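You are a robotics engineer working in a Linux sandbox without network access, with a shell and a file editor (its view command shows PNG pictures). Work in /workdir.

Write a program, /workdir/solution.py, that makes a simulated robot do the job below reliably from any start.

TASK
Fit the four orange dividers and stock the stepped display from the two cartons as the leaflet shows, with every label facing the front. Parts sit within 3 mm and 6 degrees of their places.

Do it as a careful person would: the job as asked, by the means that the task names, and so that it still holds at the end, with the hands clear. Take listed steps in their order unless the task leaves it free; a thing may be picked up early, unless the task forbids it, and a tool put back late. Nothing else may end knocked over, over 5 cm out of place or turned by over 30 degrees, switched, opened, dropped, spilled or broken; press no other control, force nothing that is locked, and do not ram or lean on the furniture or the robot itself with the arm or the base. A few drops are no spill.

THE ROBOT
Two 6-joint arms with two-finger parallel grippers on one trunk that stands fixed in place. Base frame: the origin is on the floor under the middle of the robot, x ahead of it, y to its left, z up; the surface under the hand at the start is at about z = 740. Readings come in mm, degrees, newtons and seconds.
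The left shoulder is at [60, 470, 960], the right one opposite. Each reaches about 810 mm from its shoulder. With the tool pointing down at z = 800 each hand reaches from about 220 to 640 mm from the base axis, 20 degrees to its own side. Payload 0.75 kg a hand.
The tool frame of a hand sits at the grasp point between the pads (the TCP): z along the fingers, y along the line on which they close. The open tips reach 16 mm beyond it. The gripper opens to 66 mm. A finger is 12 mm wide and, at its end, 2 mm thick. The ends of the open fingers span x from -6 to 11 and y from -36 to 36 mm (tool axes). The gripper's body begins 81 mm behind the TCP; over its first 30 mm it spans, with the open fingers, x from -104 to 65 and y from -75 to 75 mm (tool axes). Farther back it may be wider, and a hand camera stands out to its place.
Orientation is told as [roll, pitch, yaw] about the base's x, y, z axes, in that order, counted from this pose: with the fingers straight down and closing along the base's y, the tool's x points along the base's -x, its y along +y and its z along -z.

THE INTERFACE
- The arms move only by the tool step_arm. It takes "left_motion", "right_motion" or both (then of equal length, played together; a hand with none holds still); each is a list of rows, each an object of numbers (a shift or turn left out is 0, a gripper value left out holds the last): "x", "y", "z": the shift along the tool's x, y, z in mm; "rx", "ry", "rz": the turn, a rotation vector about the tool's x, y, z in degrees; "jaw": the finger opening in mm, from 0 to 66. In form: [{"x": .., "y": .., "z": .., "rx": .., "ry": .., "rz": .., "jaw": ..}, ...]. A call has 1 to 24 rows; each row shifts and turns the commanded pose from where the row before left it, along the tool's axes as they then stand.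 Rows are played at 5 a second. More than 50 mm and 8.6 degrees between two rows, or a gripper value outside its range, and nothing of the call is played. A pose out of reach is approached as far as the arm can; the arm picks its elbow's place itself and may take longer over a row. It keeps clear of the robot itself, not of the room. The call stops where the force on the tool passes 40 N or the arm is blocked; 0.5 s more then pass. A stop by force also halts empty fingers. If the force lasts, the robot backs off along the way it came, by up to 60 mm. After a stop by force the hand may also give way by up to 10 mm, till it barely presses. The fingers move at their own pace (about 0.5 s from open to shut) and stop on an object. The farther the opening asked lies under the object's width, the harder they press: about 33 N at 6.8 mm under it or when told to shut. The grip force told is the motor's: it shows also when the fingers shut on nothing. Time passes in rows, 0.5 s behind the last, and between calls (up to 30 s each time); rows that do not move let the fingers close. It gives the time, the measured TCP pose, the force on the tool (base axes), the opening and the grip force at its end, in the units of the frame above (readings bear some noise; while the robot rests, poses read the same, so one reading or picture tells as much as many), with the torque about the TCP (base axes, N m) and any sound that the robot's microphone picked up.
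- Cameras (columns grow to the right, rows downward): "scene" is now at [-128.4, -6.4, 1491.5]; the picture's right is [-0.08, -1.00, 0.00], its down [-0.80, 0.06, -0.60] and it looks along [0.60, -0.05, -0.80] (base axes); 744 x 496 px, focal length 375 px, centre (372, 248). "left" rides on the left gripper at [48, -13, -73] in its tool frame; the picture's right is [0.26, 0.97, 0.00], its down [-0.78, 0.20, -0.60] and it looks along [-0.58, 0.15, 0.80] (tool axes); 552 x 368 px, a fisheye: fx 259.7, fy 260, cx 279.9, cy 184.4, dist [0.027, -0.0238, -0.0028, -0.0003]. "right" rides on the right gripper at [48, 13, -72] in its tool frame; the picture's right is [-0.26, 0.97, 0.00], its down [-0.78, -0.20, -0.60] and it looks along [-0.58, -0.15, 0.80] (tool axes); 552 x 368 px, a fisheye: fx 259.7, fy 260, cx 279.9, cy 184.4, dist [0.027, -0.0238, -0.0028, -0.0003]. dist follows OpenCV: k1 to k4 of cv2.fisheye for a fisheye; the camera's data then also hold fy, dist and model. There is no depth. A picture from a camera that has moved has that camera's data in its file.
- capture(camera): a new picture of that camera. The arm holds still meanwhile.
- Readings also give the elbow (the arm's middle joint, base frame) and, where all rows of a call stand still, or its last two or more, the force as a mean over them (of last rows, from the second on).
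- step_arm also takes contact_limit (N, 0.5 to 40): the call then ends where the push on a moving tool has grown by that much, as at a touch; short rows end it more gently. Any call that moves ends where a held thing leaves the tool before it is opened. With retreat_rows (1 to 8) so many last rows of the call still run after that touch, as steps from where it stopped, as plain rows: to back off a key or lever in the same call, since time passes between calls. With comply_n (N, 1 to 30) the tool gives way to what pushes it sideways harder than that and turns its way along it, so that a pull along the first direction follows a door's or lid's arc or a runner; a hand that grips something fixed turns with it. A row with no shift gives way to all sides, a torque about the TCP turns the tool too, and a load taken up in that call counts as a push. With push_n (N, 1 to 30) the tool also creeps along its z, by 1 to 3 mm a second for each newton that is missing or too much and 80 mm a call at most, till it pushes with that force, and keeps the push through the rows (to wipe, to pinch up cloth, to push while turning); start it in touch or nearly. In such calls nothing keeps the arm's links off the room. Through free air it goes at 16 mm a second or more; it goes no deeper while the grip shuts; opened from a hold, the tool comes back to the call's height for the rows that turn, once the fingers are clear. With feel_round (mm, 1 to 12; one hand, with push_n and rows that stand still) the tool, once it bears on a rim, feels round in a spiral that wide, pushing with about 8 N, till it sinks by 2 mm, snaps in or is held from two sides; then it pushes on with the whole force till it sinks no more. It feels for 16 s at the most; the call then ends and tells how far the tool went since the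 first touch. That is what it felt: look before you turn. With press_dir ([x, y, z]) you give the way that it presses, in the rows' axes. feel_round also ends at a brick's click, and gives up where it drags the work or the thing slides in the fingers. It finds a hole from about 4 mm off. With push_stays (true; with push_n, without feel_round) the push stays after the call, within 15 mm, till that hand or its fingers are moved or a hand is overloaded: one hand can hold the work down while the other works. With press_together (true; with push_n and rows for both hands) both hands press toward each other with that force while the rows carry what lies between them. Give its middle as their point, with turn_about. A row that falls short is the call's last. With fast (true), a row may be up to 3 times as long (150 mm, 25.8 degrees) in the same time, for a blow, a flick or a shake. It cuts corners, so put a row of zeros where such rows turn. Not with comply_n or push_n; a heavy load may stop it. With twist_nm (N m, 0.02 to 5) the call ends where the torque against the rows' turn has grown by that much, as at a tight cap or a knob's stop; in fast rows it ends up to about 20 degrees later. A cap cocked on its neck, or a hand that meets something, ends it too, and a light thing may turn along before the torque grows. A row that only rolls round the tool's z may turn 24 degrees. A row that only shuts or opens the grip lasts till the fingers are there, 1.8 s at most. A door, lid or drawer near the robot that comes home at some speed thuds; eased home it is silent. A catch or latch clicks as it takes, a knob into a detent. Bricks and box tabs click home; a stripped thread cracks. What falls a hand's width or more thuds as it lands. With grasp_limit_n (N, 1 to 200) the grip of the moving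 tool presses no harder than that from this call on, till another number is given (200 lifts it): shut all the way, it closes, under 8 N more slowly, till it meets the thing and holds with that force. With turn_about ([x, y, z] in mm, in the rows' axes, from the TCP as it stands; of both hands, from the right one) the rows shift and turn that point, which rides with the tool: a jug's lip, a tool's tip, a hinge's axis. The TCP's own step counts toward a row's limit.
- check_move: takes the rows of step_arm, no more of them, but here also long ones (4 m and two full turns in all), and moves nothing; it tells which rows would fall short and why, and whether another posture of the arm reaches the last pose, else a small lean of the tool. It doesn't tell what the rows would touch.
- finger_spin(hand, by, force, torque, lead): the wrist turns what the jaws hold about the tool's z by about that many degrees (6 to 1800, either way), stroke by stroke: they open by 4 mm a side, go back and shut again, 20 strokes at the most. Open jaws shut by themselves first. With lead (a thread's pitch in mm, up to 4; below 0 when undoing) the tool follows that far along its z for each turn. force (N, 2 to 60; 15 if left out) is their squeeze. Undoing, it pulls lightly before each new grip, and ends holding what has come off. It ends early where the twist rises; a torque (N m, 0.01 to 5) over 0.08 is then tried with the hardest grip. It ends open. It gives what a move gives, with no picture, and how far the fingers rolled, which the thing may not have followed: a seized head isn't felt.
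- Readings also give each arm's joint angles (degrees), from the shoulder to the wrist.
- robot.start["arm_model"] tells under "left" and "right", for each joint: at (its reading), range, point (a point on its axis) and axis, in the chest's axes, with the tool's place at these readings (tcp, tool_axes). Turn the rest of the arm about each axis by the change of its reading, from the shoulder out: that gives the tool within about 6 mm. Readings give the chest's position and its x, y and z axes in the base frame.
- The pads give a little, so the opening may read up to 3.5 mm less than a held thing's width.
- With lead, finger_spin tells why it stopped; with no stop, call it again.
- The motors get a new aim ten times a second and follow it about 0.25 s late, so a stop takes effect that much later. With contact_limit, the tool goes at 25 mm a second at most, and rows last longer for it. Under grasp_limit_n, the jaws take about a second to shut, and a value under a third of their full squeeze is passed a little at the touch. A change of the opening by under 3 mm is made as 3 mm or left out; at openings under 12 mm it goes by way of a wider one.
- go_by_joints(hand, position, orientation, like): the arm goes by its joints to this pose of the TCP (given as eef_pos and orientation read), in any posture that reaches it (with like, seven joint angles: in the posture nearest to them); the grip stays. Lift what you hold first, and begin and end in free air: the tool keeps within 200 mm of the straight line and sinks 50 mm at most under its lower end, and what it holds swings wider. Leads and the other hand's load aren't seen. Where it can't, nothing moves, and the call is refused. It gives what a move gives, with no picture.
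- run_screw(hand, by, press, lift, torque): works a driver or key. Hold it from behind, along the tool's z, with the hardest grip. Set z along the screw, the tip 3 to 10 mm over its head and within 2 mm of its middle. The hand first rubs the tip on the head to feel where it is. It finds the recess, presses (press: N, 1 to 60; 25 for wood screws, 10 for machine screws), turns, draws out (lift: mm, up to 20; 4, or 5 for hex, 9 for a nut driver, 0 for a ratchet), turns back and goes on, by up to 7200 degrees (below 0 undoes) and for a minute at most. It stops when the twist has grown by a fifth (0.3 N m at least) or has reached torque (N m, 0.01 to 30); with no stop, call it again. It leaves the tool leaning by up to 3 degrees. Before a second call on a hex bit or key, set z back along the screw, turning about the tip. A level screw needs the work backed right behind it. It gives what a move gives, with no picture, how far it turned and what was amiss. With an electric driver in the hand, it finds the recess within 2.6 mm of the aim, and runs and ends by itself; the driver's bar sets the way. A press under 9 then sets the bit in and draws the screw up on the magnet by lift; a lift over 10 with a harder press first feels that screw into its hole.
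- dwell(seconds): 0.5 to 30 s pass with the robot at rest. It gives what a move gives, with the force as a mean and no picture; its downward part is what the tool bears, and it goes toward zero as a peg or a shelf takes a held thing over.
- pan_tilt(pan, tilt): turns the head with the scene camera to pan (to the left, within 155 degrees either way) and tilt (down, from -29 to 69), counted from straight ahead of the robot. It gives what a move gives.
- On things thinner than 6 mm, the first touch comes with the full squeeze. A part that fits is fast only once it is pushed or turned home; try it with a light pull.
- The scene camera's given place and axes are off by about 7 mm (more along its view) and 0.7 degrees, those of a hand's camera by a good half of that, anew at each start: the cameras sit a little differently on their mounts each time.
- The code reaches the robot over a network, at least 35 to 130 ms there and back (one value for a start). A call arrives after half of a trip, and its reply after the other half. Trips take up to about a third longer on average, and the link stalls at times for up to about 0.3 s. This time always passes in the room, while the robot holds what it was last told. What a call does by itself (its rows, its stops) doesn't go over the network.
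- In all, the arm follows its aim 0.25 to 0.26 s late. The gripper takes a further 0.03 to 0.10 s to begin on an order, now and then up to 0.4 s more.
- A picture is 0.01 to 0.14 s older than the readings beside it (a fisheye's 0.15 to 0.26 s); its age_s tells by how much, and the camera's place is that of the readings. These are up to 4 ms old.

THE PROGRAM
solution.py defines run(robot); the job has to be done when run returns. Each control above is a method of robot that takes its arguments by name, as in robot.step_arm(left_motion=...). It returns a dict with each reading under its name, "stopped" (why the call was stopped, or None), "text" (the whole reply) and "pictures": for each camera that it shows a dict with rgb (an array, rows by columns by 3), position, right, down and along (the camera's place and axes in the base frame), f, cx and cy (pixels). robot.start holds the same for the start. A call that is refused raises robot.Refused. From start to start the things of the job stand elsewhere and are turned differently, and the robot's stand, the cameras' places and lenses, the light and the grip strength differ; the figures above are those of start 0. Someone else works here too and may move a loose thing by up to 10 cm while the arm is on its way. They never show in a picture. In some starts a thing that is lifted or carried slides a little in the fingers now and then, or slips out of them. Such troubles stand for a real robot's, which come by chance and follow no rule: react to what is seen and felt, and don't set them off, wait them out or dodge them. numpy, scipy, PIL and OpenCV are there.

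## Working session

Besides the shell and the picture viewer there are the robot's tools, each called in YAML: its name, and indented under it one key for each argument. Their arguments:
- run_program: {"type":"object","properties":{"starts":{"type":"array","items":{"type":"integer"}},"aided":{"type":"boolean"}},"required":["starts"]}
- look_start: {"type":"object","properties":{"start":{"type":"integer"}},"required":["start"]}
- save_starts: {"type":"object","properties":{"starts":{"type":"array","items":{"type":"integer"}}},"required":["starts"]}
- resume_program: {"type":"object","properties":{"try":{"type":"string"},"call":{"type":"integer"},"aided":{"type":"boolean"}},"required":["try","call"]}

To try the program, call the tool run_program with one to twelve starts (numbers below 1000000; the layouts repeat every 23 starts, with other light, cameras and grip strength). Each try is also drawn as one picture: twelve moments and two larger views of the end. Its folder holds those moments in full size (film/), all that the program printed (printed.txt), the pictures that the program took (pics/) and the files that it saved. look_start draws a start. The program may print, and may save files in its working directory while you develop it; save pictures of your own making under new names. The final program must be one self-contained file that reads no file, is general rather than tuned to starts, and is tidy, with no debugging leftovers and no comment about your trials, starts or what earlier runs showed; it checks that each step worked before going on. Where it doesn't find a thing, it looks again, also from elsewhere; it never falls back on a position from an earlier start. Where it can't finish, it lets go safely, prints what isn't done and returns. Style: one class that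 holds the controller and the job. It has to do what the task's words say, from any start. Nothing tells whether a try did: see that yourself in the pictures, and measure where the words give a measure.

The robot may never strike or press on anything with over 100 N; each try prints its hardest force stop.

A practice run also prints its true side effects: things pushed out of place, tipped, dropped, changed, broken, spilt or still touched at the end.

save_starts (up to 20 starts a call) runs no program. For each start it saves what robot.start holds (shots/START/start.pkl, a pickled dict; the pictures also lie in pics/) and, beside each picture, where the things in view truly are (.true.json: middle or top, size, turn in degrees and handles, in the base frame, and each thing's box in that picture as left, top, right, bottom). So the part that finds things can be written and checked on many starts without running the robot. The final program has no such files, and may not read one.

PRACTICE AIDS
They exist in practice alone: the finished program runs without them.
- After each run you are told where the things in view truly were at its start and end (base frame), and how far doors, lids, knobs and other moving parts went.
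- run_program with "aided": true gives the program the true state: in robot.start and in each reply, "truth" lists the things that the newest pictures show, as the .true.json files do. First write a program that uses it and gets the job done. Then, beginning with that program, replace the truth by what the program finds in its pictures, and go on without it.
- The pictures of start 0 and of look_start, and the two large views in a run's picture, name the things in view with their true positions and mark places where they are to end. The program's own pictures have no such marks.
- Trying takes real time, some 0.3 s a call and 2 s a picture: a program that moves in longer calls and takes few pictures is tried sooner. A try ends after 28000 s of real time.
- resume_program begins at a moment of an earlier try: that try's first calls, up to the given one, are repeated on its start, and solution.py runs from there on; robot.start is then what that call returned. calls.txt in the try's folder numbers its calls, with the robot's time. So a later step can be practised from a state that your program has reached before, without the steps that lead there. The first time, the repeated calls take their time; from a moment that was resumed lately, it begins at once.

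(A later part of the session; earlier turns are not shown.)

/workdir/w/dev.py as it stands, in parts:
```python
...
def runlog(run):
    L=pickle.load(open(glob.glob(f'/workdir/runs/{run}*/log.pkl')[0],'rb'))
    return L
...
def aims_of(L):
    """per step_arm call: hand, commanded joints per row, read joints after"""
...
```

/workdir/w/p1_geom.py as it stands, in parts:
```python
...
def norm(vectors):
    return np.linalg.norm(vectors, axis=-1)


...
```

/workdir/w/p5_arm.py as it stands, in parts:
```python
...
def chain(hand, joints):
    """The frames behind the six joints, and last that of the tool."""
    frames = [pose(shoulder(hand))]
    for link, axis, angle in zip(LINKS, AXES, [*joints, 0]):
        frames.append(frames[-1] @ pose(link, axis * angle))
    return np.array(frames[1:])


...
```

```bash
cd /workdir/w; cat p4_survey.py; cat rec.py e9.py res.py see.py rel.py dev.py sub.py mk.sh
```

```text
# ------------------------------------------------------------------ finding things by their colours

# For each colour the logs of red over green, blue over green and green, less the table's; then their spreads.
TINTS = {WOOD: (0, 0, 0, 0.03, 0.04, 0.16), CARD: (0.07, -0.07, -0.45, 0.04, 0.05, 0.2),
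         PALE: (-0.12, 0.18, 0.2, 0.04, 0.05, 0.22), WHITE: (-0.12, 0.18, 0.15, 0.04, 0.05, 0.3),
         BLACK: (-0.09, 0.2, -1.35, 0.1, 0.16, 0.3), SAGE: (-0.25, -0.08, 0, 0.04, 0.05, 0.2),
         BLUE: (-0.52, 0.4, -0.05, 0.15, 0.07, 0.3), MINT: (-0.15, -0.02, 0.1, 0.04, 0.06, 0.3),
         ORANGE: (0.6, -0.27, -0.7, 0.12, 0.12, 0.3), PLUM: (-0.05, 0.15, -0.5, 0.1, 0.15, 0.4)}


def patches(form, count=1200):
    """Points spread evenly over a shape's surface, each with its normal (as long as its area) and its tint."""
    hulls = [ConvexHull(corners) for corners, _ in form.parts]
    triangles = np.vstack([hull.points[hull.simplices] for hull in hulls])
    normals = np.vstack([hull.equations[:, :3] for hull in hulls])
    tints = np.repeat([list(TINTS).index(colour) for _, colour in form.parts], [hull.nsimplex for hull in hulls])
    sides = triangles[:, 1:] - triangles[:, :1]
    areas = np.cumsum(norm(np.cross(sides[:, 0], sides[:, 1])) / 2)
    draws = np.arange(count)[:, None] * [0.8191725, 0.6710436, 0.5497005] % 1
    face = np.searchsorted(areas, draws[:, 0] * areas[-1])
    shares = np.where(draws[:, 1:].sum(1, keepdims=True) > 1, 1 - draws[:, 1:], draws[:, 1:])
    points = triangles[face, 0] + np.einsum('ns,nsk->nk', shares, sides[face])
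    bare = gaps(points + normals[face] / 2, [Record(shape=form, pose=pose())]) > 0
    return Record(points=points[bare], normals=normals[face[bare]] * areas[-1] / count, tints=tints[face[bare]])


class Canvas:
    """A view, and how well the things put into it so far explain each of its pixels."""

    def __init__(self, view, scenery):
        self.view, self.eye = view, view.pose[:3, 3]
        self.rays = rays_of(view, spread(*map(np.arange, view.free.shape))[:, ::-1])
        depth, _, _, colour = cast(self.eye, self.rays, scenery + view.blockers)
        red, green, blue = np.log(cv2.GaussianBlur(view.image, (0, 0), 0.6) + 10).reshape(-1, 3).T
        looks, on_table = np.c_[red - green, blue - green, green], (colour == WOOD).all(1)
        looks -= np.median(looks[on_table & (view.free.ravel() > 0)], 0)
        self.agreement = np.array([1 / (1 + (norm((looks - tint[:3]) / tint[3:]) ** 2 / 6) ** 2) for tint in TINTS.values()])
        self.ground = np.where(view.free.ravel(), depth, 0), self.explained(colour, np.arange(len(depth)))
        self.layers = {}
        self.paint()

    def explained(self, colours, pixels):
        out = np.full(len(pixels), 0.8)
        for colour, agreement in zip(TINTS, self.agreement):
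            alike = (colours == colour).all(1)
            out[alike] = agreement[pixels[alike]]
        return out

    def paint(self):
        self.depth, self.current = (layer.copy() for layer in self.ground)
        for pixels, depth, explained in self.layers.values():
            front = depth < self.depth[pixels]
            self.depth[pixels[front]], self.current[pixels[front]] = depth[front], explained[front]

    def add(self, thing):
        middle = carry(thing.pose, thing.shape.middle) - self.eye
        pixels = np.flatnonzero(self.rays @ middle > np.sqrt(max(middle @ middle - thing.shape.radius ** 2, 0)))
        depth, _, _, colour = cast(self.eye, self.rays[pixels], [thing])
        self.layers[thing] = pixels, depth, self.explained(colour, pixels)
        self.paint()

    def remove(self, thing):
        if self.layers.pop(thing, None):
            self.paint()

    def gains(self, surface, options, count):
        """By how many square millimetres a thing at each of the poses would explain the picture better."""
        points, normals, tints = surface.points[:count], surface.normals[:count], surface.tints[:count]
        eyes = np.einsum('mi,mij->mj', self.eye - options[:, :3, 3], options[:, :3, :3])
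        distance = norm(eyes[:, None] - points)
        areas = np.maximum(eyes @ normals.T - (points * normals).sum(1), 0) / distance
        pixels = project(self.view, points @ options[:, :3, :3].transpose(0, 2, 1) + options[:, None, :3, 3])
        height, width = self.view.free.shape
        index = np.clip(pixels.round().astype(int), 0, (width - 1, height - 1)) @ (1, width)
        gain = (self.agreement[tints, index] - self.current[index]) * (distance < self.depth[index] + 3)
        return (gain * areas).sum(1) * len(surface.points) / len(points)


def stood(form, places, floors):
    """Poses of a thing that stands at each x, y and heading on what is there; a divider stands in a slot."""
    sky = np.array([500, 0, 1e5])
    rays = unit(np.c_[places[:, :2], np.full(len(places), TABLE)] - sky)
    heights = np.maximum(sky[2] + rays[:, 2] * cast(sky, rays, [] if form in (CARTON, REST) else floors)[0], TABLE)
    out = np.tile(np.eye(4), (len(places), 1, 1))
    out[:, :3, :3] = Rotation.from_rotvec(places[:, 2:] * Z, degrees=True).as_matrix()
    out[:, :3, 3] = np.c_[places[:, :2], np.maximum(heights - SLOT_DEPTH, TABLE + 8) if form is DIVIDER else heights]
    return out


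def best_stand(canvases, form, scenery, near=None):
    """The thing that explains the pictures best by its colours and its edges, anywhere on the table or near a pose."""
    surface, round_one, pitch = patches(form), form in (CAN, GEL, TUB), max(6, form.radius / 10)
    floors = [other for other in scenery if other.shape in (DISPLAY, CARTON) or getattr(other, 'home', False)]

    def gains(options):
        return sum(canvas.gains(surface, options, 900000 // len(options)) for canvas in canvases)

    if near is None:
        places = spread(np.arange(230, 860, pitch), floors[0].pose[1, 3] + np.arange(-660, 660, pitch), [0])
        places = places[np.argsort(-gains(stood(form, places, floors)))[:300]]
        places = (places[:, None] + spread([0], [0], [0] if round_one else range(-90, 90, 15))).reshape(-1, 3)
        starts = places[peaks(gains(stood(form, places, floors)), places * [1, 1, pitch / 12], 3 * pitch, 5)]
    else:
        starts = [(*near[:2, 3], heading(near) + turn) for turn in (range(0, 180, 45) if form in (TALC, GLUE) else [0])]
    trials = []
    for place in starts:
        for step in (8, 5, 3, 1.5):
            places = place + step * spread((0, -1, 1), (0, -1, 1), [0] if round_one else (0, -1, 1))
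            place = places[gains(stood(form, places, floors)).argmax()]
        start = stood(form, place[None], floors)[0]
        trial = Record(shape=form, pose=start, guess=start, firm=firmness(3, 3, 0.01, 0.01, 0.01, 0.01 if round_one else 5))
        fit([steady(canvas.view) for canvas in canvases], [trial], [trial], scenery, (3, 2), labels=False)
        trial.gain, trial.known, trial.home = gains(trial.pose[None])[0], False, False
        trials.append(trial)
    return max(trials, key=lambda trial: trial.gain * (0.5 + trial.match * form.shaded))


def find_things(views, forms, scenery):
    """One thing for each of the forms: sought twice in the first view, then fitted to all of them.

    A thing that explains little is sought anew in all the views.
    """
    canvases, found = [Canvas(view, scenery) for view in views], [None] * len(forms)
    for used, anywhere in ((canvases[:1], True), (canvases[:1], True), (canvases, False)):
        for index, form in enumerate(forms):
            old, found[index] = found[index], None
            others = scenery + [*filter(None, found)]
            for canvas in canvases:
                canvas.remove(old)
            found[index] = best_stand(used, form, others, None if anywhere else old.pose)
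            if len(used) > 1 and found[index].gain < 0.06 * form.radius ** 2 * len(used):
                found[index] = best_stand(used, form, others)
            for canvas in canvases:
                canvas.add(found[index])
    return found


import pickle, time, io, glob, os, traceback
np.set_printoptions(suppress=True, precision=2, linewidth=200)
SHAPES = {k: v for k, v in list(globals().items()) if isinstance(v, Record) and hasattr(v, 'planes')}
class Pk(pickle.Pickler):
    def persistent_id(s, o):
        if isinstance(o, Record):
            for k, v in SHAPES.items():
                if v is o: return k
            if hasattr(o, 'planes'): return 'F1' if o is FINGERS[1] else 'F-1' if o is FINGERS[-1] else None
    def reducer_override(s, o):
        if type(o) is Record: return types_ns, (), vars(o)
        return NotImplemented
from argparse import Namespace as types_ns
class Up(pickle.Unpickler):
    def persistent_load(s, k): return FINGERS[int(k[1:])] if k in ('F1', 'F-1') else SHAPES[k]
    def find_class(s, m, n): return Record if n == 'Namespace' else super().find_class(m, n)
def dumps(o): f = io.BytesIO(); Pk(f).dump(o); return f.getvalue()
def loads_(b): return Up(io.BytesIO(b)).load()
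class Rec:
    """records all calls"""
    def __init__(s, robot): s.r = robot; s.start = robot.start; s.Refused = robot.Refused; s.log = [('start', {}, robot.start)]; s.truth = robot.start.get('truth'); s.base = 0; s.seen = {}
    def __getattr__(s, name):
        def call(**k):
            rep = getattr(s.r, name)(**k); s.log.append((name, k, rep))
            if rep.get('truth'):
                s.truth = rep['truth']
                if k.get('camera') == 'scene': s.seen = dict(enumerate(s.truth))
            return rep
        return call
    @property
    def n(s): return len(s.log) - 1 + s.base
NAMES = {'shelf divider': DIVIDER, 'divider rest': REST, 'shallow carton': CARTON, 'baby talc bottle': TALC, 'body spray can': CAN, 'blue gel bottle': GEL,
         'mint toothpaste box': BOX, 'cotton swab tub': TUB, 'school glue bottle': GLUE}
def from_truth(tr):
    return [Record(shape=NAMES[t['name']], pose=pose((*t['centre'][:2], t['foot_top_z'][0]), (0, 0, t['yaw'] + 90)), known=False, tilt=t['tilt'], centre=t['centre']) for t in tr if t['name'] in NAMES]
def vs_truth(r, form, frame):
    c = [t for t in from_truth(r.truth or []) if t.shape is form]
    if not c: return ''
    mid = carry(frame, Z * form.high[2] / 2); t = min(c, key=lambda t: norm(t.centre - mid))
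    return 'true-est %s yaw %.1f tilt %d z0 %d' % ((t.centre - mid).round(1), wrapped(heading(t.pose) - heading(frame), form.period), t.tilt, t.pose[2, 3])
_locate, _held = locate, locate_held
LAST = Record()
def locate(*a): LAST.found = _locate(*a); return LAST.found
def locate_held(*a): LAST.found = _held(*a); return LAST.found
class Dev(Stocker):
    looks, states = [], {}
    def state(s): return dumps({k: v for k, v in vars(s).items() if k != 'robot'})
    def mark(s): Dev.states[s.robot.n] = s.state()
    def trace(s, tag, *a):
        if tag == 'leg':
            l = a[0]; g = l.grasp.tool; T = l.target @ g
            a = (l.thing.shape.name, l.hand, 'pitch %.0f az %.0f' % (np.degrees(np.arccos(-g[2, 2])), heading(T @ pose(turn=Y * 180))), g[:3, 3], 'to', l.target[:3, 3].round(), l.last, round(l.cost, 1), 't', round(time.time() - T0))
            print('#%d' % s.robot.n, end=' ')
        else: print('     ', end='')
        print(tag, *a)
    def keep(s, kind, hand, thing, args, before):
        Dev.looks.append(dict(kind=kind, hand=hand, index=s.things.index(thing), args=args, state=before, n=s.robot.n, after=thing.pose))
    def look(s, hand, thing, span, any_heading=False):
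        b = s.state(); ok = super().look(hand, thing, span, any_heading); f = LAST.found; s.keep('look', hand, thing, (span, any_heading), b)
        home = [p for p in s.places if p.thing is thing]; off = difference(s.display.pose @ home[0].pose, thing.pose) if home else [99]
        print('   #%d look %s %s m %.2f l %.2f' % (s.robot.n, thing.shape.name, ok, f.match, f.label), vs_truth(s.robot, thing.shape, f.pose), 'OFF %s' % off[[0, 1, 2, 5]].round(1) if norm(off[:3]) < 20 else '')
        return ok
    def watch_load(s, hand, standing=False):
        thing = s.arms[hand].held; b = s.state(); old = thing.in_hand; out = super().watch_load(hand, standing); s.keep('held', hand, thing, (standing,), b)
        if standing: print('      skew', difference(np.eye(4), thing.skew)[3:].round(1), end='')
        print('   #%d held jaw %.1f m %.2f moved %s lean %.1f' % (s.robot.n, s.arms[hand].jaw, LAST.found.match, difference(old @ pose(thing.grasp.spot), thing.in_hand @ pose(thing.grasp.spot)).round(1), lean(thing.pose)), vs_truth(s.robot, thing.shape, thing.pose))
        return out
    def fill(s, place): s.mark(); return super().fill(place)
    def survey(s, close=True):
        s.mark(); n = s.robot.n; super().survey(close); tr = from_truth(s.robot.seen.values()); out = []
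        for f in s.things:
            c = [norm(t.pose[:2, 3] - f.pose[:2, 3]) for t in tr if t.shape is f.shape]
            if not f.home: out.append('%s %s' % (getattr(f.shape, 'name', 'box')[:4], '%.0f' % min(c) if c else f.pose[:3, 3].round()))
        print('#%d survey' % n, *out)
    def pick(s, *a): s.mark(); return super().pick(*a)
    def put(s, *a): s.mark(); return super().put(*a)
T0 = time.time()
def session(robot, body, resume=None):
    r = Rec(robot)
    if resume:
        s = Dev.__new__(Dev); L = pickle.load(open(glob.glob('/workdir/runs/%s*/log.pkl' % resume[0])[0], 'rb')); vars(s).update(loads_(L['states'][resume[1]])); s.robot = r; r.base = resume[1]
    else: s = Dev(r)
    try: body(r, s)
    except Exception: traceback.print_exc(file=sys.stdout)
    finally:
        s.mark(); print('calls', r.n, 'time', round(time.time() - T0))
        for _, _, rep in r.log:
            for p in (rep.get('pictures') or {}).values(): p['rgb'] = cv2.imencode('.png', np.asarray(p['rgb']))[1]
        pickle.dump(dict(log=r.log, base=r.base, looks=Dev.looks, states=Dev.states), open('log.pkl', 'wb'))
import sys
def body(r, s):
    if not s.places: return s.run()
    s.work()
    for h in SIDES: s.let_go(h)
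    print('open', [p.shape.name for p in s.open_places()])
def run(robot): session(robot, body, RESUME)
RESUME = None
RESUME=('013',257)
from dev import *
def replay(L,k):
    """redo a look; returns stocker, thing, view, found"""
    global locate, locate_held
    import dev
    s=revive(L,k['state'],k['n']); t=s.things[k['index']]; got=Record()
    a,b=dev.locate,dev.locate_held
    def w(f):
        def g(view,*x): got.view=view; got.found=f(view,*x); return got.found
        return g
    dev.locate,dev.locate_held=w(a),w(b); got.before=t.pose
    try: got.ok=s.look(k['hand'],t,*k['args']) if k['kind']=='look' else s.watch_load(k['hand'],*k['args'])
    finally: dev.locate,dev.locate_held=a,b
    return s,t,got
def draw(s,t,got,sc=2,size=150,text=''):
    v=got.view; c=project(v,carry(got.found.pose,t.shape.middle)); x=int(np.clip(c[0]-size,0,552-2*size)); y=int(np.clip(c[1]-size,0,368-2*size)) if size<184 else 0
    im=show(v,[got.found],s.obstacles(t)+v.blockers,sc,roi=(x,y,x+2*size,y+2*size)); cv2.putText(im,text,(4,16),0,.55,(255,255,0),2); return im
if __name__=='__main__':
    L=runlog(sys.argv[1]); ims=[]; want=eval(sys.argv[2]); size=int(sys.argv[3]) if len(sys.argv)>3 else 120
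    for k in L['looks']:
        if k['n'] in want:
            s,t,got=replay(L,k); f=got.found; ims.append(draw(s,t,got,240/size,size,'%d %s m%.2f l%.2f'%(k['n'],k['kind'],f.match,getattr(f,'label',0))))
            print(k['n'],difference(got.before,f.pose),np.sqrt(np.diag(f.doubt)))
    save('a.png',grid(ims,min(3,len(ims))))
from dev import *
L=runlog(sys.argv[1]); b=L.get('base',0); name=sys.argv[2]; lo,hi=int(sys.argv[3]),int(sys.argv[4]); A={a.n:a for a in aims_of(L)}; prev=None
for n in range(lo,hi+1):
    k,a,rep=L['log'][n-b]; tr=[(t['centre'],t['tilt'],t['yaw']) for t in rep.get('truth') or [] if name in t['name']]
    if n in A:
        a=A[n]; T=chain(a.hand,a.read)[-1]
        print(n,a.hand[0],len(a.cmd),'t%.1f'%a.time,'c-r',(a.cmd[-1]-a.read).round(1),'tcp',T[:3,3].round(1),'dr',difference(prev,T)[3:].round(1) if prev is not None else '','jaw',a.jaw,tr,a.stopped or ''); prev=T
    else: print(n,k,tr)
import sys, pickle, glob, json, os, time
exec(compile(''.join(open(_f).read() for _f in sorted(glob.glob(os.path.dirname(os.path.abspath(__file__))+'/p[1-8]_*.py'))),'/workdir/solution.py','exec'))
np.set_printoptions(suppress=True, precision=2, linewidth=170)
def loadpic(f):
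    f=f[:-4] if f.endswith('.png') else f
    d=json.load(open(f+'.json')); d['rgb']=cv2.imread(f+'.png')[:,:,::-1].copy(); return d
def save(n,im): cv2.imwrite(n,np.ascontiguousarray(im[...,::-1]))
def show(view,things,others=None,sc=2,g=.7,flip=True,roi=None):
    im=np.clip(view.image/np.percentile(view.image[...,1],97)*.9,0,1)**g*255
    im=cv2.resize(im.astype(np.uint8),None,fx=sc,fy=sc,interpolation=cv2.INTER_CUBIC)
    for t in things:
        m=outline(view,t,[o for o in (things if others is None else others) if o is not t]); px=project(view,carry(t.pose,t.shape.edge[m.index]))
        if not len(px): continue
        off,ok=find_edges(view,px,m,2)
        for u,k in zip(px,ok): cv2.circle(im,tuple((((u+.5)*sc-.5)*16).round().astype(int).tolist()),12,(0,255,0) if k else (255,0,0),-1,cv2.LINE_AA,4)
    if roi is not None: im=im[int(roi[1]*sc):int(roi[3]*sc),int(roi[0]*sc):int(roi[2]*sc)]
    return np.ascontiguousarray(im[::-1,::-1]) if flip and view.dist is not None else im
def grid(ims,cols):
    H=max(i.shape[0] for i in ims); W=max(i.shape[1] for i in ims)
    ims=[cv2.copyMakeBorder(i,0,H-i.shape[0],0,W-i.shape[1],0) for i in ims]
    while len(ims)%cols: ims.append(np.zeros_like(ims[0]))
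    return np.vstack([np.hstack(ims[i:i+cols]) for i in range(0,len(ims),cols)])
def edge_ids(form):
    """for each edge sample: the two corner indices (global) and the share between them"""
    out=np.zeros((len(form.edge),3)); base=0
    for k,(c,_) in enumerate(form.parts):
        for i in np.flatnonzero(form.owner==k):
            d=c-form.edge[i]; u=unit(form.along[i]); t=d@u; on=norm(d-t[:,None]*u)<1e-4
            a=np.flatnonzero(on&(t<0)); b=np.flatnonzero(on&(t>0)); a=a[t[a].argmax()]; b=b[t[b].argmin()]
            out[i]=base+a,base+b,-t[a]/(t[b]-t[a])
        base+=len(c)
    return out[:,0].astype(int),out[:,1].astype(int),out[:,2]
def param_rates(make,p,form):
    """d(edge sample)/d(param): (n,3,k)"""
    a,b,t=edge_ids(form); C=form.corners; out=[]
    for k in range(len(p)):
        q=np.array(p,float); q[k]+=.01; D=(np.vstack([x[0] for x in make(q)])-C)/.01; out.append(D[a]*(1-t[:,None])+D[b]*t[:,None])
    return np.stack(out,-1)
def ori2R(o): return Rotation.from_euler('xyz', o, degrees=True).as_matrix() @ np.diag([-1.,1,-1])
def read_pose(rep,h): return pose(rep[h+'_eef_pos'],ori2R(rep[h+'_orientation']))
def truth_pose(t): return pose((*t['centre'][:2],t['foot_top_z'][0]),(0,0,t['yaw']+90))
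def T_(shape,p,**k): return Record(shape=shape,pose=p,guess=p,**k)
class Fake:
    def __init__(s,start): s.start=start
def restore(run):
    L=pickle.load(open(glob.glob(f'../runs/{run}*/log.pkl')[0],'rb')); s=Stocker(Fake(L['log'][0][2]))
    for f in glob.glob(f'../runs/{run}*/recal.pkl'): L.update(pickle.load(open(f,'rb')))
    s.errors,s.sightings,s.display_guess=L['errors'],L['sightings'],L['guess']; s.display.pose=L['display']
    def snap(n):
        s.note([r for k,_,r in L['log'][:n] if k!='capture'][-1]); s.robot.capture=lambda camera:L['log'][n][2]
        c=L['log'][n][1]['camera']
        return make_view(L['log'][n][2]['pictures'][c]) if c=='scene' else s.snap(c)
    L['caps']=[n for n,(k,a,_) in enumerate(L['log']) if k=='capture']
    return s,L,snap

def wire(im,view,T,parts,sc,col=(255,0,0)):
    for c in parts:
        f=shape([(c,BLACK)],1.5); px=project(view,carry(T,f.edge))
        for u in px: cv2.circle(im,tuple((((u+.5)*sc-.5)*16).round().astype(int).tolist()),8,col,-1,cv2.LINE_AA,4)
    return im

def names(): return {'shelf divider': DIVIDER, 'divider rest': REST, 'shallow carton': CARTON, 'baby talc bottle': TALC, 'body spray can': CAN, 'blue gel bottle': GEL,
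         'mint toothpaste box': BOX, 'cotton swab tub': TUB, 'school glue bottle': GLUE}
def things_of(tr): return [T_(names()[t['name']],truth_pose(t),name=t['name']) for t in tr if t['name'] in names()]
def upright(view,centre,size,px=420,g=.8):
    """pinhole crop looking at centre, z up"""
    eye=view.pose[:3,3]; f=unit(centre-eye); r=unit(np.cross(f,Z)); d=np.cross(f,r); a=np.linspace(-size/2,size/2,px)
    P=centre+a[None,:,None]*r+a[:,None,None]*d; im=lookup(view.image,project(view,P),cv2.INTER_CUBIC)
    return (np.clip(im/np.percentile(view.image[...,1],97)*.9,0,1)**g*255).astype(np.uint8)
def with_cartons(th):
    th=[t for t in th if t.name!='shallow carton']
    for n,rel in(('blue gel bottle',pose((0,-45,4),(0,0,70))),('baby talc bottle',pose((80,45,4),(0,0,35)))):
        t=[t for t in th if t.name==n][0]; th.append(T_(CARTON,t.pose@inverse(rel),name='shallow carton'))
    return th
_src=open(os.path.dirname(os.path.abspath(__file__))+'/rec.py').read()
exec(_src[:_src.index('class Rec:')])
def runlog(run):
    L=pickle.load(open(glob.glob(f'/workdir/runs/{run}*/log.pkl')[0],'rb'))
    return L
def picture(L,n):
    k,a,rep=L['log'][n-L.get('base',0)]; p=dict(rep['pictures'][a['camera']])
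    if p['rgb'].ndim<3: p['rgb']=cv2.imdecode(p['rgb'],1)
    return a['camera'],p
def revive(L,state,n=None):
    s=Stocker.__new__(Stocker); vars(s).update(loads_(state)); s.robot=Record(capture=lambda camera:{'pictures':{camera:picture(L,n)[1]}}); s.trace=lambda *a:None
    return s
def aims_of(L):
    """per step_arm call: hand, commanded joints per row, read joints after"""
    log=L['log']; out=[]
    if L.get('base'): st=loads_(L['states'][min(L['states'])]); aim={h:st['arms'][h].aim for h in SIDES}
    else: aim={h:read_pose(log[0][2],h) for h in SIDES}
    for n,(k,a,rep) in enumerate(log):
        if k!='step_arm': continue
        for h in SIDES:
            if h+'_motion' in a:
                P=[]
                for r in a[h+'_motion']: aim[h]=aim[h]@pose([r.get(c,0) for c in 'xyz'],[r.get(c,0) for c in('rx','ry','rz')]); P.append(aim[h])
                out.append(Record(n=n+L.get('base',0),hand=h,cmd=joints_for(h,np.array(P)),q=np.array(rep[h+'_joint angles'])[[0,1,3,4,5,6]],read=joints_for(h,read_pose(rep,h)),jaw=rep[h+'_grip_width'],stopped=rep['stopped'],force=np.array(rep[h+'_wrist_force']),time=rep['time'],text=rep['text']))
    return out
def sub(f,a,b):
    s=open(f).read(); assert s.count(a)==1,(f,a,s.count(a)); open(f,'w').write(s.replace(a,b))
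def cut(f,a,b,new):
    s=open(f).read(); i=s.index(a); j=s.index(b,i) if b else len(s); open(f,'w').write(s[:i]+new+s[j:])
#!/bin/bash
# usage: mk.sh tail.py  -> ../solution.py
cd /workdir/w; cat p[1-8]_*.py "$@" > ../solution.py; python3 -m py_compile ../solution.py && wc -l ../solution.py
```

```bash
cd /workdir/w; export OMP_NUM_THREADS=1 OPENBLAS_NUM_THREADS=1; python3 rel.py 017_start7 divider 72 88 | cut -c1-260; grep -n -m 24 "" ../runs/017_start7/printed.txt | cut -c1-220; python3 - <<'E'
from dev import *
L=runlog('017_start7')
for n in range(76,87):
    k,a,rep=L['log'][n]
    if k=='step_arm': print(n,rep['text'][:200].replace('\n',' | '), rep.get('sound'))
print([k['n'] for k in L['looks']][:10])
E
```

```text
72 capture [([436.0, 34.0, 772.0], 0, -88.0), ([438.0, -16.0, 772.0], 0, -88.0), ([440.0, -66.0, 772.0], 0, -88.0), ([441.0, -116.0, 772.0], 0, -88.0), ([439.0, -41.0, 752.0], 0, -88.0)]
73 r 21 t190.3 c-r [ 0.5 -0.4 -0.2 -0.9  0.3  0.4] tcp [ 318.  -592.1 1043.9] dr  jaw 65.5 [([436.0, 34.0, 772.0], 0, -88.0), ([438.0, -16.0, 772.0], 0, -88.0), ([440.0, -66.0, 772.0], 0, -88.0), ([441.0, -116.0, 772.0], 0, -88.0)] 
74 l 24 t196.0 c-r [ 0.   0.5 -0.5 -0.2 -0.1 -0.2] tcp [420.7  17.5 859.9] dr [  7.6 -59.1   4.9] jaw 27.6 [([436.0, 34.0, 772.0], 0, -88.0), ([438.0, -16.0, 772.0], 0, -88.0), ([440.0, -66.0, 772.0], 0, -88.0), ([441.0, -116.0, 772.0], 0, -88.0), ([439.0, -41
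75 l 6 t197.8 c-r [-0.4  0.1  0.1 -0.1 -0.2 -0.2] tcp [378.  -32.3 839.7] dr [-5.7 -3.1 -5.2] jaw 27.6 [([436.0, 34.0, 772.0], 0, -88.0), ([438.0, -16.0, 772.0], 0, -88.0), ([440.0, -66.0, 772.0], 0, -88.0), ([441.0, -116.0, 772.0], 0, -88.0), ([439.0, -41.0, 
76 capture [([436.0, 34.0, 772.0], 0, -88.0), ([438.0, -16.0, 772.0], 0, -88.0), ([440.0, -66.0, 772.0], 0, -88.0), ([441.0, -116.0, 772.0], 0, -88.0), ([439.0, -41.0, 752.0], 0, -88.0)]
77 l 6 t199.8 c-r [ 0.   0.3 -0.  -0.2 -0.2 -0.3] tcp [384.8 -27.7 816.9] dr [-0.1  1.3  0.5] jaw 27.6 [([436.0, 34.0, 772.0], 0, -88.0), ([438.0, -16.0, 772.0], 0, -88.0), ([440.0, -66.0, 772.0], 0, -88.0), ([441.0, -116.0, 772.0], 0, -88.0), ([439.0, -41.0, 
78 l 8 t201.9 c-r [-0.   0.3 -0.  -0.1 -0.1 -0.5] tcp [400.7 -26.9 790. ] dr [ 0.2  0.1 -0.3] jaw 27.6 [([436.0, 34.0, 772.0], 0, -88.0), ([438.0, -16.0, 772.0], 0, -88.0), ([440.0, -66.0, 772.0], 0, -88.0), ([441.0, -116.0, 772.0], 0, -88.0), ([439.0, -41.0, 
79 l 6 t203.7 c-r [-0.1  0.3 -0.1 -0.3 -0.1 -0.4] tcp [400.9 -25.  787.7] dr [0.2 0.1 0.2] jaw 27.6 [([436.0, 34.0, 772.0], 0, -88.0), ([438.0, -16.0, 772.0], 0, -88.0), ([440.0, -66.0, 772.0], 0, -88.0), ([441.0, -116.0, 772.0], 0, -88.0), ([439.0, -41.0, 752
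80 l 7 t205.9 c-r [-0.1  0.2  0.1 -0.2  0.  -0.3] tcp [401.1 -26.  787.6] dr [-0.3  0.1 -0. ] jaw 3.0 [([436.0, 34.0, 772.0], 0, -88.0), ([438.0, -16.0, 772.0], 0, -88.0), ([440.0, -66.0, 772.0], 0, -88.0), ([441.0, -116.0, 772.0], 0, -88.0), ([439.0, -41.0, 7
81 capture [([436.0, 34.0, 772.0], 0, -88.0), ([438.0, -16.0, 772.0], 0, -88.0), ([440.0, -66.0, 772.0], 0, -88.0), ([441.0, -116.0, 772.0], 0, -88.0), ([439.0, -41.0, 752.0], 0, -88.0)]
82 l 6 t207.8 c-r [-0.1 -1.4  0.5 -0.1  0.5  0.1] tcp [400.4 -24.2 829.5] dr [-0.2  0.5  0.3] jaw 3.0 [([436.0, 34.0, 772.0], 0, -88.0), ([437.0, -15.0, 814.0], 1, -88.0), ([440.0, -66.0, 772.0], 0, -88.0), ([441.0, -116.0, 772.0], 0, -88.0), ([439.0, -41.0, 7
83 l 4 t209.4 c-r [-0.1 -1.6  0.4 -0.1  0.2 -0.3] tcp [399.2 -20.4 870.7] dr [0.7 0.6 0.3] jaw 3.0 [([436.0, 34.0, 772.0], 0, -88.0), ([429.0, -11.0, 834.0], 32, -87.0), ([440.0, -66.0, 772.0], 0, -88.0), ([441.0, -116.0, 772.0], 0, -88.0), ([439.0, -41.0, 752
84 l 13 t212.6 c-r [1.5 0.7 0.4 0.6 0.1 0.3] tcp [600.8   4.4 875.3] dr [-2.6 -1.1 -4.4] jaw 3.0 [([436.0, 34.0, 772.0], 0, -88.0), ([606.0, 10.0, 837.0], 77, -91.0), ([440.0, -66.0, 772.0], 0, -88.0), ([441.0, -116.0, 772.0], 0, -88.0), ([439.0, -41.0, 752.0]
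85 l 7 t214.6 c-r [ 1.9  0.8  1.6 -0.2  0.1  1. ] tcp [610.5  11.7 870.5] dr [ 0.5 -2.   0.9] jaw 4.6 [([436.0, 34.0, 772.0], 0, -88.0), ([612.0, 15.0, 835.0], 86, -87.0), ([440.0, -66.0, 772.0], 0, -88.0), ([441.0, -116.0, 772.0], 0, -88.0), ([439.0, -41.0, 7
86 capture [([436.0, 34.0, 772.0], 0, -88.0), ([612.0, 15.0, 835.0], 87, -87.0), ([440.0, -66.0, 772.0], 0, -88.0), ([441.0, -116.0, 772.0], 0, -88.0), ([439.0, -41.0, 752.0], 0, -88.0)]
87 l 8 t217.2 c-r [ 0.6  0.8  1.5 -0.   0.8  0.8] tcp [618.8  28.8 868.6] dr [0.4 7.  1.6] jaw 3.2 [([436.0, 34.0, 772.0], 0, -88.0), ([615.0, 34.0, 834.0], 95, -89.0), ([440.0, -66.0, 772.0], 0, -88.0), ([441.0, -116.0, 772.0], 0, -88.0), ([439.0, -41.0, 752.
88 l 7 t219.2 c-r [ 0.6  1.7  2.5 -0.2 -0.2 -0.2] tcp [619.   27.8 868.1] dr [ 0.6 -1.1 -0.3] jaw 3.2 [([436.0, 34.0, 772.0], 0, -88.0), ([615.0, 34.0, 834.0], 95, -89.0), ([440.0, -66.0, 772.0], 0, -88.0), ([441.0, -116.0, 772.0], 0, -88.0), ([439.0, -41.0, 7
1:#4 survey box 12 box 754 talc 11 talc 11 gel 9 can 15 can 12 toot 6 toot 8 tub 9 tub 7 glue 5 box [437. -46. 740.] divi 9 divi 6 divi 5 divi 5
2:#56 survey box 2 box 765 talc 3 talc 4 gel 1 can 5 can 1 toot 4 toot 4 tub 1 tub 2 glue 4 box [441. -41. 740.] divi 3 divi 3 divi 3 divi 2
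3:   #72 look divider True m 0.54 l 0.00 true-est [3.  0.9 0.1] yaw -0.1 tilt 0 z0 748 
4:#72 leg divider left pitch 60 az 0 [-30.   0.  37.] to [648.  33. 787.] True 2.9 t 196
5:   #76 look divider True m 0.53 l 0.00 true-est [ 3.  -0.1 -0.4] yaw -0.4 tilt 0 z0 748 
6:     reach [2.8 1.4 0.9]
7:     reach [ 0.9 -0.5 -0.5]
8:      skew [-0.  -0.2 -0. ]   #81 held jaw 3.0 m 0.25 moved [ 0.4 -0.3 -0.2  0.   0.  -0.4] lean 0.2 true-est [ 3.4  0.7 -0.1] yaw -0.6 tilt 0 z0 748
9:   #86 held jaw 4.6 m 0.17 moved [ 15.4   0.3   5.9   0.7 -24.4  -0.3] lean 26.0 true-est [-31.4  -5.7 -15.9] yaw 3.2 tilt 87 z0 799
10:     hop [ -9.3  -3.7 -24.7] [ 0.5  1.5 -0.3]
11:     hop [ -3.4  -2.6 -24.6] [-0.2  1.5  0.1]
12:     hop [ -4.2  -2.2 -24.2] [-0.3  1.6 -0.2]
13:     hop [ -2.   -1.6 -23.8] [-0.4  1.6 -0.1]
14:     hop [ -1.6  -1.7 -23.3] [-0.4  1.5 -0.1]
15:     hop [ -1.5  -1.9 -23.2] [-0.3  1.6  0. ]
16:     hop [ -1.8  -2.  -23. ] [-0.4  1.8 -0.4]
17:     hop [ -1.9  -1.7 -22.7] [-0.2  1.7 -0.3]
18:     hop [ -0.2  -1.7 -22.3] [-0.6  1.4 -0.5]
19:     hop [ -0.3  -1.7 -21.9] [-0.6  1.3 -0.4]
20:     hop [ -2.1  -1.4 -21.3] [-0.6  1.5 -0.6]
21:     hop [ -0.5  -1.7 -21.2] [-0.8  1.5 -0.6]
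22:     hop [ -1.   -1.7 -20.5] [-0.9  1.4 -0.6]
23:     hop [  0.1  -1.9 -20.2] [-0.8  1.3 -0.8]
24:Looking again: the divider does not go into its slot.
77 time: 199.8 | left_eef_pos: [384.8, -27.7, 816.9] | left_orientation: [-3.4, -60.7, 4.3] | left_wrist_force: [-2.3, 4.6, 2.5] | left_mean force: [-1.98, 4.84, 2.49] | left_wrist_torque: [0.11, -0.07, 0.07] | left None
78 time: 201.9 | left_eef_pos: [400.7, -26.9, 790.0] | left_orientation: [-2.9, -60.6, 3.6] | left_wrist_force: [-2.4, 6.6, 2.9] | left_mean force: [-2.25, 5.89, 2.8] | left_wrist_torque: [0.01, 0.01, 0.07] | left_g None
79 time: 203.7 | left_eef_pos: [400.9, -25.0, 787.7] | left_orientation: [-2.5, -60.5, 3.5] | left_wrist_force: [-2.3, 6.3, 2.9] | left_mean force: [-2.29, 5.83, 2.92] | left_wrist_torque: [0.07, -0.01, 0.13] | left None
80 time: 205.9 | left_eef_pos: [401.1, -26.0, 787.6] | left_orientation: [-3.0, -60.4, 3.9] | left_wrist_force: [-3.0, 5.3, 2.6] | left_mean force: [-2.37, 5.48, 2.53] | left_wrist_torque: [0.05, -0.11, 0.12] | left None
82 time: 207.8 | left_eef_pos: [400.4, -24.2, 829.5] | left_orientation: [-3.3, -59.9, 4.5] | left_wrist_force: [3.2, -6.9, -4.2] | left_wrist_torque: [-0.05, 0.02, -0.18] | left_grip_width: 3.0 | left_finger_force: None
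83 time: 209.4 | left_eef_pos: [399.2, -20.4, 870.7] | left_orientation: [-1.8, -59.4, 3.5] | left_wrist_force: [0.8, -2.4, -3.6] | left_wrist_torque: [-0.07, 0.06, -0.11] | left_grip_width: 3.0 | left_finger_force: None
84 time: 212.6 | left_eef_pos: [600.8, 4.4, 875.3] | left_orientation: [-7.0, -60.3, 3.6] | left_wrist_force: [-3.6, -0.3, 4.8] | left_mean force: [-4.76, 1.26, 5.21] | left_wrist_torque: [-0.13, 0.23, 0.15] | left_ None
85 time: 214.6 | left_eef_pos: [610.5, 11.7, 870.5] | left_orientation: [-6.3, -62.3, 3.9] | left_wrist_force: [-4.1, 2.7, 10.4] | left_mean force: [-4.16, 1.28, 10.06] | left_wrist_torque: [-0.37, 0.14, -0.08] | le None
[72, 76, 81, 86, 106, 123, 128, 133, 138, 159]
```

```bash
cd /workdir/runs; for s in 3 7 16 22; do echo == $s; python3 - <<E
import re
prev=None
for l in open('017_start$s/printed.txt'):
    if ' leg ' in l: leg=l.strip()[:75]; first=0
    if 'held' in l and 'skew' in l: first=1; continue
    if 'held' in l and first:
        first=0; m=re.search(r'm (\S+) moved (\[.*?\]) lean (\S+).*tilt (\d+)',l)
        if m:
            v=[float(x) for x in m.group(2)[1:-1].split()]
            if max(map(abs,v))>1.8 or int(m.group(4))>2: print(leg,'|',m.groups())
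    if 'Looking' in l or 'Not done' in l: print('   ',l.strip())
E
done; grep -h " leg divider" 017*/printed.txt | cut -c1-80
```

```text
== 3
    Looking again: the talc is not where it was.
    Looking again: the talc is not where it was.
    Looking again: the right arm stopped: stopped in row 6 (right hand): the force on the tool passed its limit at 40 N (the readings are from after the stop); the commanded pose is now the measured one.
#261 leg talc right pitch 53 az 39 [ -3.67  -3.08 160.61] to [652. -18. 785 | ('0.36', '[-1.2  0.   1.3  0.4 -0.7  0.3]', '0.8', '3')
#336 leg talc right pitch 53 az 40 [ -3.67  -3.08 160.61] to [653. -19. 785 | ('0.42', '[-1.1 -0.1  0.9  0.2 -1.   0.1]', '1.2', '3')
    Looking again: the left arm does not come to rest over the place.
    Looking again: the left arm does not come to rest over the place.
    Looking again: the left arm does not come to rest over the place.
    Looking again: the left arm does not come to rest over the place.
    Looking again: the talc is not where it was.
#816 leg gel right pitch 24 az -10 [ -2.4    0.42 133.48] to [ 652. -269.   | ('0.41', '[ 0.8 -0.1  1.9  0.   0.2 -0. ]', '0.8', '1')
    Not done: the talc at [136.2 167.4] in the display.
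== 7
#72 leg divider left pitch 60 az 0 [-30.   0.  37.] to [648.  33. 787.] Tru | ('0.17', '[ 15.4   0.3   5.9   0.7 -24.4  -0.3]', '26.0', '87')
    Looking again: the divider does not go into its slot.
#159 leg divider left pitch 60 az 0 [-30.   0.  37.] to [648.  33. 787.] Tr | ('0.60', '[ 0.4 -0.1 -0.4  0.4 -0.2 -0.4]', '0.5', '180')
    Looking again: the divider does not go into its slot.
    Looking again: the right arm stopped: stopped in row 1 (right hand): the held thing left the tool; the commanded pose is now the measured one.
#356 leg can right pitch 24 az 110 [  0.   0. 116.] to [280.  75. 740.] Fal | ('0.35', '[-4.3  0.5  5.6  0.1  4.3 -0.4]', '4.6', '0')
#500 leg gel right pitch 35 az 20 [ 0.  0. 78.] to [ 648. -169.  786.] True | ('0.29', '[-2.1  0.   2.  -0.1 -3.4 -0. ]', '3.2', '0')
    Looking again: the gel is not where it was.
#761 leg toothpaste left pitch 28 az -96 [-4.4  0.  36. ] to [560. 125. 786 | ('0.43', '[ 0.9 -1.1  0.7 -3.2  0.1  2. ]', '3.2', '5')
== 16
    Looking again: the divider is not where it was.
    Looking again: the divider is not where it was.
    Looking again: the divider is not where it was.
#193 leg divider right pitch 45 az -0 [ 0.  0. 37.] to [562. -27. 753.] Tru | ('0.49', '[-2.5 -0.1  0.6  0.3 -1.  -0.1]', '0.7', '1')
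    Looking again: the tub is not where it was.
    Looking again: the tub is not where it was.
    Looking again: the tub is not where it was.
    Looking again: the tub is not where it was.
== 22
#560 leg toothpaste left pitch 14 az 90 [-4.4  0.  36. ] to [560. 122. 752. | ('0.53', '[0.1 0.4 0.3 0.9 0.3 0.1]', '1.2', '3')
#585 leg toothpaste left pitch 14 az -90 [-4.4  0.  36. ] to [559. 123. 752 | ('0.42', '[ 0.3 -0.5  0.3 -1.6  0.3 -0.1]', '2.2', '3')
#611 leg toothpaste left pitch 14 az -90 [-4.4  0.  36. ] to [559. 122. 752 | ('0.45', '[ 0.2 -0.9  0.7 -2.2 -0.4  0.4]', '1.8', '3')
#637 leg toothpaste left pitch 18 az -93 [-4.4  0.  36. ] to [560. 122. 786 | ('0.52', '[ 0.4 -0.7  1.4 -4.  -0.   0.9]', '4.3', '5')
#661 leg toothpaste left pitch 28 az -95 [-4.4  0.  36. ] to [561. 121. 786 | ('0.42', '[ 0.2 -0.6  0.4 -1.9 -0.2  0.7]', '2.5', '3')
#74 leg divider right pitch 60 az -0 [-30.   0.  37.] to [649. -27. 787.] True 3
#97 leg divider right pitch 60 az -0 [-30.   0.  37.] to [649. -27. 787.] True 3
#120 leg divider right pitch 60 az -0 [-30.   0.  37.] to [649. -27. 787.] True 
#143 leg divider right pitch 60 az -0 [-30.   0.  37.] to [649. -27. 787.] True 
#168 leg divider left pitch 53 az -0 [-18.   0.  37.] to [649. 131. 787.] True 2
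#193 leg divider right pitch 45 az -0 [ 0.  0. 37.] to [562. -27. 753.] True 3.9
#216 leg divider left pitch 45 az -0 [ 0.  0. 37.] to [562. 131. 753.] True 2.5 
#72 leg divider left pitch 60 az 0 [-30.   0.  37.] to [647.  31. 787.] True 3.3
#100 leg divider right pitch 60 az 0 [-18.   0.  37.] to [ 648. -127.  787.] Tru
#124 leg divider left pitch 53 az 0 [-18.   0.  37.] to [560.  31. 753.] True 2.
#148 leg divider right pitch 53 az 0 [-18.   0.  37.] to [ 560. -127.  753.] Tru
#72 leg divider right pitch 53 az -0 [-18.   0.  37.] to [653. -67. 786.] True 3
#95 leg divider right pitch 45 az -0 [ 0.  0. 37.] to [ 652. -225.  786.] True 3
#121 leg divider right pitch 45 az -0 [ 0.  0. 37.] to [565. -66. 752.] True 3.6
#144 leg divider right pitch 0 az -0 [ 0.  0. 37.] to [ 565. -224.  752.] True 2
#72 leg divider left pitch 60 az 0 [-30.   0.  37.] to [648.  33. 787.] True 2.9
#159 leg divider left pitch 60 az 0 [-30.   0.  37.] to [648.  33. 787.] True 2.
#189 leg divider right pitch 53 az 0 [-18.   0.  37.] to [ 648. -125.  787.] Tru
#214 leg divider left pitch 53 az 0 [-18.   0.  37.] to [560.  33. 753.] True 2.
#273 leg divider left pitch 53 az 0 [-18.   0.  37.] to [560.  33. 753.] True 2.
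#297 leg divider right pitch 45 az 0 [ 0.  0. 37.] to [ 560. -125.  753.] True 2
```

```bash
cd /workdir/w; export OMP_NUM_THREADS=1 OPENBLAS_NUM_THREADS=1; cat > rel.py <<'E'
from dev import *
L=runlog(sys.argv[1]); b=L.get('base',0); name=sys.argv[2]; lo,hi=int(sys.argv[3]),int(sys.argv[4]); A={a.n:a for a in aims_of(L)}; prev=None; T=None
for n in range(lo,hi+1):
    k,a,rep=L['log'][n-b]; tr=[(t['centre'],t['tilt'],t['yaw']) for t in rep.get('truth') or [] if name in t['name']]
    if n in A: a=A[n]; T=chain(a.hand,a.read)[-1]
    if tr and T is not None: tr=min(tr,key=lambda t:norm(t[0]-T[:3,3]))
    if n in A:
        print(n,a.hand[0],len(a.cmd),'t%.1f'%a.time,'c-r',(a.cmd[-1]-a.read).round(1),'tcp',T[:3,3].round(1),'F',a.force.round(),'jaw',a.jaw,tr,(a.stopped or '')[:60]); prev=T
    else: print(n,k,tr)
E
grep -n "" ../runs/017_start7/printed.txt | grep -B12 -A3 "held thing left" | cut -c1-200 | head -30; grep -n "" ../runs/017_start7/printed.txt | grep -B22 -A3 "gel is not" | cut -c1-200
```

```text
140:time: 747.1
141:left_eef_pos: [320.6, 588.3, 1042.2]
142:left_orientation: [-0.2, -0.1, 1.0]
143:left_wrist_force: [1.1, 0.1, -0.9]
144:left_wrist_torque: [-0.03, -0.01, 0.0]
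145:left_grip_width: 28.1
146:left_finger_force: 0.1
147:left_joint angles: [-24.6, -13.6, 0.0, 108.1, 0.2, 85.5, -23.6]
148:left_elbow: [48.0, 465.0, 1266.1]
149:right_eef_pos: [616.5, -428.2, 912.4]
150:right_orientation: [2.0, -26.7, -50.1]
151:right_wrist_force: [2
152:Looking again: the right arm stopped: stopped in row 1 (right hand): the held thing left the tool; the commanded pose is now the measured one.
153:#337 survey box 5 box 763 talc 2 talc 4 gel 3 can 6 can 2 toot 5 toot 4 tub 1 tub 2 glue 4 box [443. -49. 740.]
154:   #353 look can True m 0.56 l 0.31 true-est [ 0.9 -2.4  0.9] yaw 173.0 tilt 0 z0 744 
155:   #356 look can True m 0.47 l 0.88 true-est [1.1 1.1 1.3] yaw -179.1 tilt 0 z0 744 
234:     hop [1.4 0.4 2.8] [ 0.2 -0.2 -0.1]
235:     hop [ 1.8 -0.3  3. ] [-0.  -0.5  0. ]
236:     hop [-0.2  1.9  1.6] [ 0.4  0.  -0. ]
237:     hop [ 1.  -0.3 -0.4] [-0.1 -0.2 -0.1]
238:   #493 held jaw 47.6 m 0.41 moved [ 0.2  0.  -1.  -0.5 -0.4 -0.3] lean 0.4 true-est [ 0.2 -2.1  0. ] yaw 0.3 tilt 0 z0 789
239:     miss [ 1.2 -0.6 -3.1]
240:   #497 look can True m 0.16 l 0.84 true-est [ 0.5 -1.9  0.2] yaw 2.3 tilt 0 z0 786 OFF [-1.4 -0.1 -0.1 -1.4]
241:   #500 look gel True m 0.46 l 0.86 true-est [ 0.8 -1.   0.5] yaw -1.3 tilt 0 z0 744 
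242:#500 leg gel right pitch 35 az 20 [ 0.  0. 78.] to [ 648. -169.  786.] True 0.5 t 963
243:   #503 look gel True m 0.45 l 0.89 true-est [ 0.7 -0.3 -0. ] yaw -1.0 tilt 0 z0 744 
244:     reach [ 0.9 -1.   0.4]
245:      skew [ 0.1 -0.2  0. ]   #507 held jaw 50.4 m 0.39 moved [-0.4 -0.1  1.   0.1  0.  -0.1] lean 0.4 true-est [ 0.4 -1.2  0.6] yaw -1.0 tilt 0 z0 744
246:   #512 held jaw 50.4 m 0.29 moved [-2.1  0.   2.  -0.1 -3.4 -0. ] lean 3.2 true-est [-2.8 -1.7  1.4] yaw -1.2 tilt 0 z0 794
247:     hop [ 2.3 -2.   2.1] [-0.2 -0.3 -0.4]
248:     hop [ 0.2  1.9 -0.2] [0.3 0.  0.3]
249:     hop [-0.2 -0.7  0.2] [-0.1  0.  -0.1]
250:   #517 held jaw 50.4 m 0.31 moved [ 0.2 -0.1 -0.1  0.   0.3 -0. ] lean 0.3 true-est [-2.8 -2.2  1.4] yaw -1.1 tilt 4 z0 787
251:     miss [ 0.6 -0.3 -1.5]
252:   #522 look gel False m 0.09 l 0.11 true-est [-6.6 -2.8 -0.2] yaw -0.7 tilt 0 z0 786 OFF [-0.6  0.3  0.   0.1]
253:   #525 look gel False m 0.26 l 0.00 true-est [-1.  -4.   0.2] yaw -12.5 tilt 0 z0 786 OFF [-0.6  0.3  0.   0.1]
254:   #528 look gel False m 0.21 l 0.00 true-est [-6.  -1.2 -0. ] yaw 10.8 tilt 0 z0 786 OFF [-0.6  0.3  0.   0.1]
255:   #530 look gel False m 0.12 l 0.00 true-est [-1.8 -3.9 -0. ] yaw 2.0 tilt 0 z0 786 OFF [-0.6  0.3  0.   0.1]
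256:Looking again: the gel is not where it was.
257:#533 survey box 4 box 762 talc 3 gel 2 toot 3 toot 3 tub 2 tub 4 glue 4 box [444. -49. 740.]
258:   #549 look gel True m 0.34 l 0.85 true-est [ 1.3 -2.1  0.2] yaw -1.1 tilt 0 z0 786 OFF [-8.2 -0.7 -0.3  0.1]
259:#549 leg gel right pitch 35 az 10 [ 0.  0. 78.] to [ 648. -169.  786.] True 0.5 t 1051
```

```bash
cd /workdir/w; export OMP_NUM_THREADS=1 OPENBLAS_NUM_THREADS=1; python3 see.py 017_start7 "(81,86,507,512,517,522)" 180; python3 rel.py 017_start7 "can" 330 338; sed -n 128,139p ../runs/017_start7/printed.txt | cut -c1-200
```

```text
81 [-0.45 -1.01 -0.35 -0.36  0.14  0.17] [0.92 0.49 0.92 0.97 1.89 0.49]
86 [219.17  36.33  81.07  -1.87 -25.75  -3.3 ] [1.8  0.48 0.92 0.7  1.64 0.72]
507 [ 0.44  0.51 -0.62 -0.28 -0.12  0.02] [0.18 0.3  0.08 0.23 0.12 0.49]
512 [123.98 242.66  49.29   2.4   -1.75 -56.77] [0.46 0.23 0.09 0.14 0.29 1.53]
517 [-7.2  -1.92 -5.13 -1.14  3.54 -0.09] [0.44 0.2  0.09 0.11 0.28 1.56]
522 [ 0.16 -0.41  0.14 -0.03 -0.   -0.38] [0.88 0.4  0.29 0.17 0.2  6.12]
330 r 7 t742.7 c-r [-0.3  0.5 -0.4 -0.5 -0.2 -0.1] tcp [ 615.9 -427.2  865. ] F [-4.  0.  2.] jaw 47.6 ([613.0, -431.0, 808.0], 0, -149.0) 
331 capture ([613.0, -431.0, 808.0], 0, -149.0)
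332 r 6 t744.8 c-r [-0.1 -1.3 -0.9 -0.4  0.5 -0.2] tcp [ 615.9 -428.1  908.2] F [ 1.  1. -3.] jaw 48.1 ([614.0, -430.0, 809.0], 2, -148.0) 
333 r 7 t747.1 c-r [ -0.2  -3.3 -25.7   2.6  25.2 -10.6] tcp [ 616.5 -428.2  912.4] F [3. 1. 1.] jaw 0.0 ([615.0, -429.0, 808.0], 0, -148.0) stopped in row 1 (right hand): the held thing left the tool;
334 r 3 t748.5 c-r [ -0.2  -3.3 -25.7   2.4  25.4 -10.5] tcp [ 616.6 -427.6  912.3] F [3. 1. 0.] jaw 29.9 ([615.0, -429.0, 808.0], 0, -148.0) 
335 r 8 t750.7 c-r [  0.1   7.2 -47.4   0.4  34.5 -13.6] tcp [ 611.7 -424.6  963.5] F [ 1. -0. -3.] jaw 29.9 ([615.0, -429.0, 808.0], 0, -148.0) 
336 r 14 t754.1 c-r [ -0.3   2.7 -33.7  -0.3  29.7   0.1] tcp [ 320.2 -596.9 1046.5] F [ 5. -1.  1.] jaw 29.9 ([615.0, -429.0, 808.0], 0, -148.0) 
337 go_by_joints ([615.0, -429.0, 808.0], 0, -148.0)
338 capture ([615.0, -429.0, 808.0], 0, -148.0)
     hop [-1.7  1.3 -7.5] [-0.1  0.4  0.4]
     seat [-2.   1.   1.5]
   #313 held jaw 3.0 m 0.63 moved [ 0.1 -0.  -0.1 -0.6  0.3 -0. ] lean 0.5 true-est [-1.2 -1.2  0.3] yaw -0.2 tilt 0 z0 752
     miss [-1.8  0.7  1.6]
   #316 look divider True m 0.37 l 0.00 true-est [-1.1 -2.  -0.8] yaw 0.4 tilt 1 z0 752 OFF [ 1.7 -0.5 -0.5 -0.4]
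   #320 look can True m 0.53 l 0.33 true-est [ 0.9 -2.4  1.1] yaw 172.5 tilt 0 z0 744 
   #323 look can True m 0.48 l 0.89 true-est [1.2 1.  1.1] yaw -179.7 tilt 0 z0 744 
#323 leg can right pitch 24 az 110 [  0.   0. 116.] to [280.  75. 740.] False 3.1 t 682
   #326 look can True m 0.55 l 0.88 true-est [1.  0.3 0.9] yaw -0.0 tilt 0 z0 744 
     reach [ 1.3 -2.5  2.4]
     reach [ 0.4 -0.4  2. ]
      skew [ 0. -0. -0.]   #331 held jaw 47.6 m 0.45 moved [-0.5  0.1 -0.4  0.4  0.   0.1] lean 0.3 true-est [0.7 1.4 0.4] yaw 0.2 tilt 0 z0 744
```

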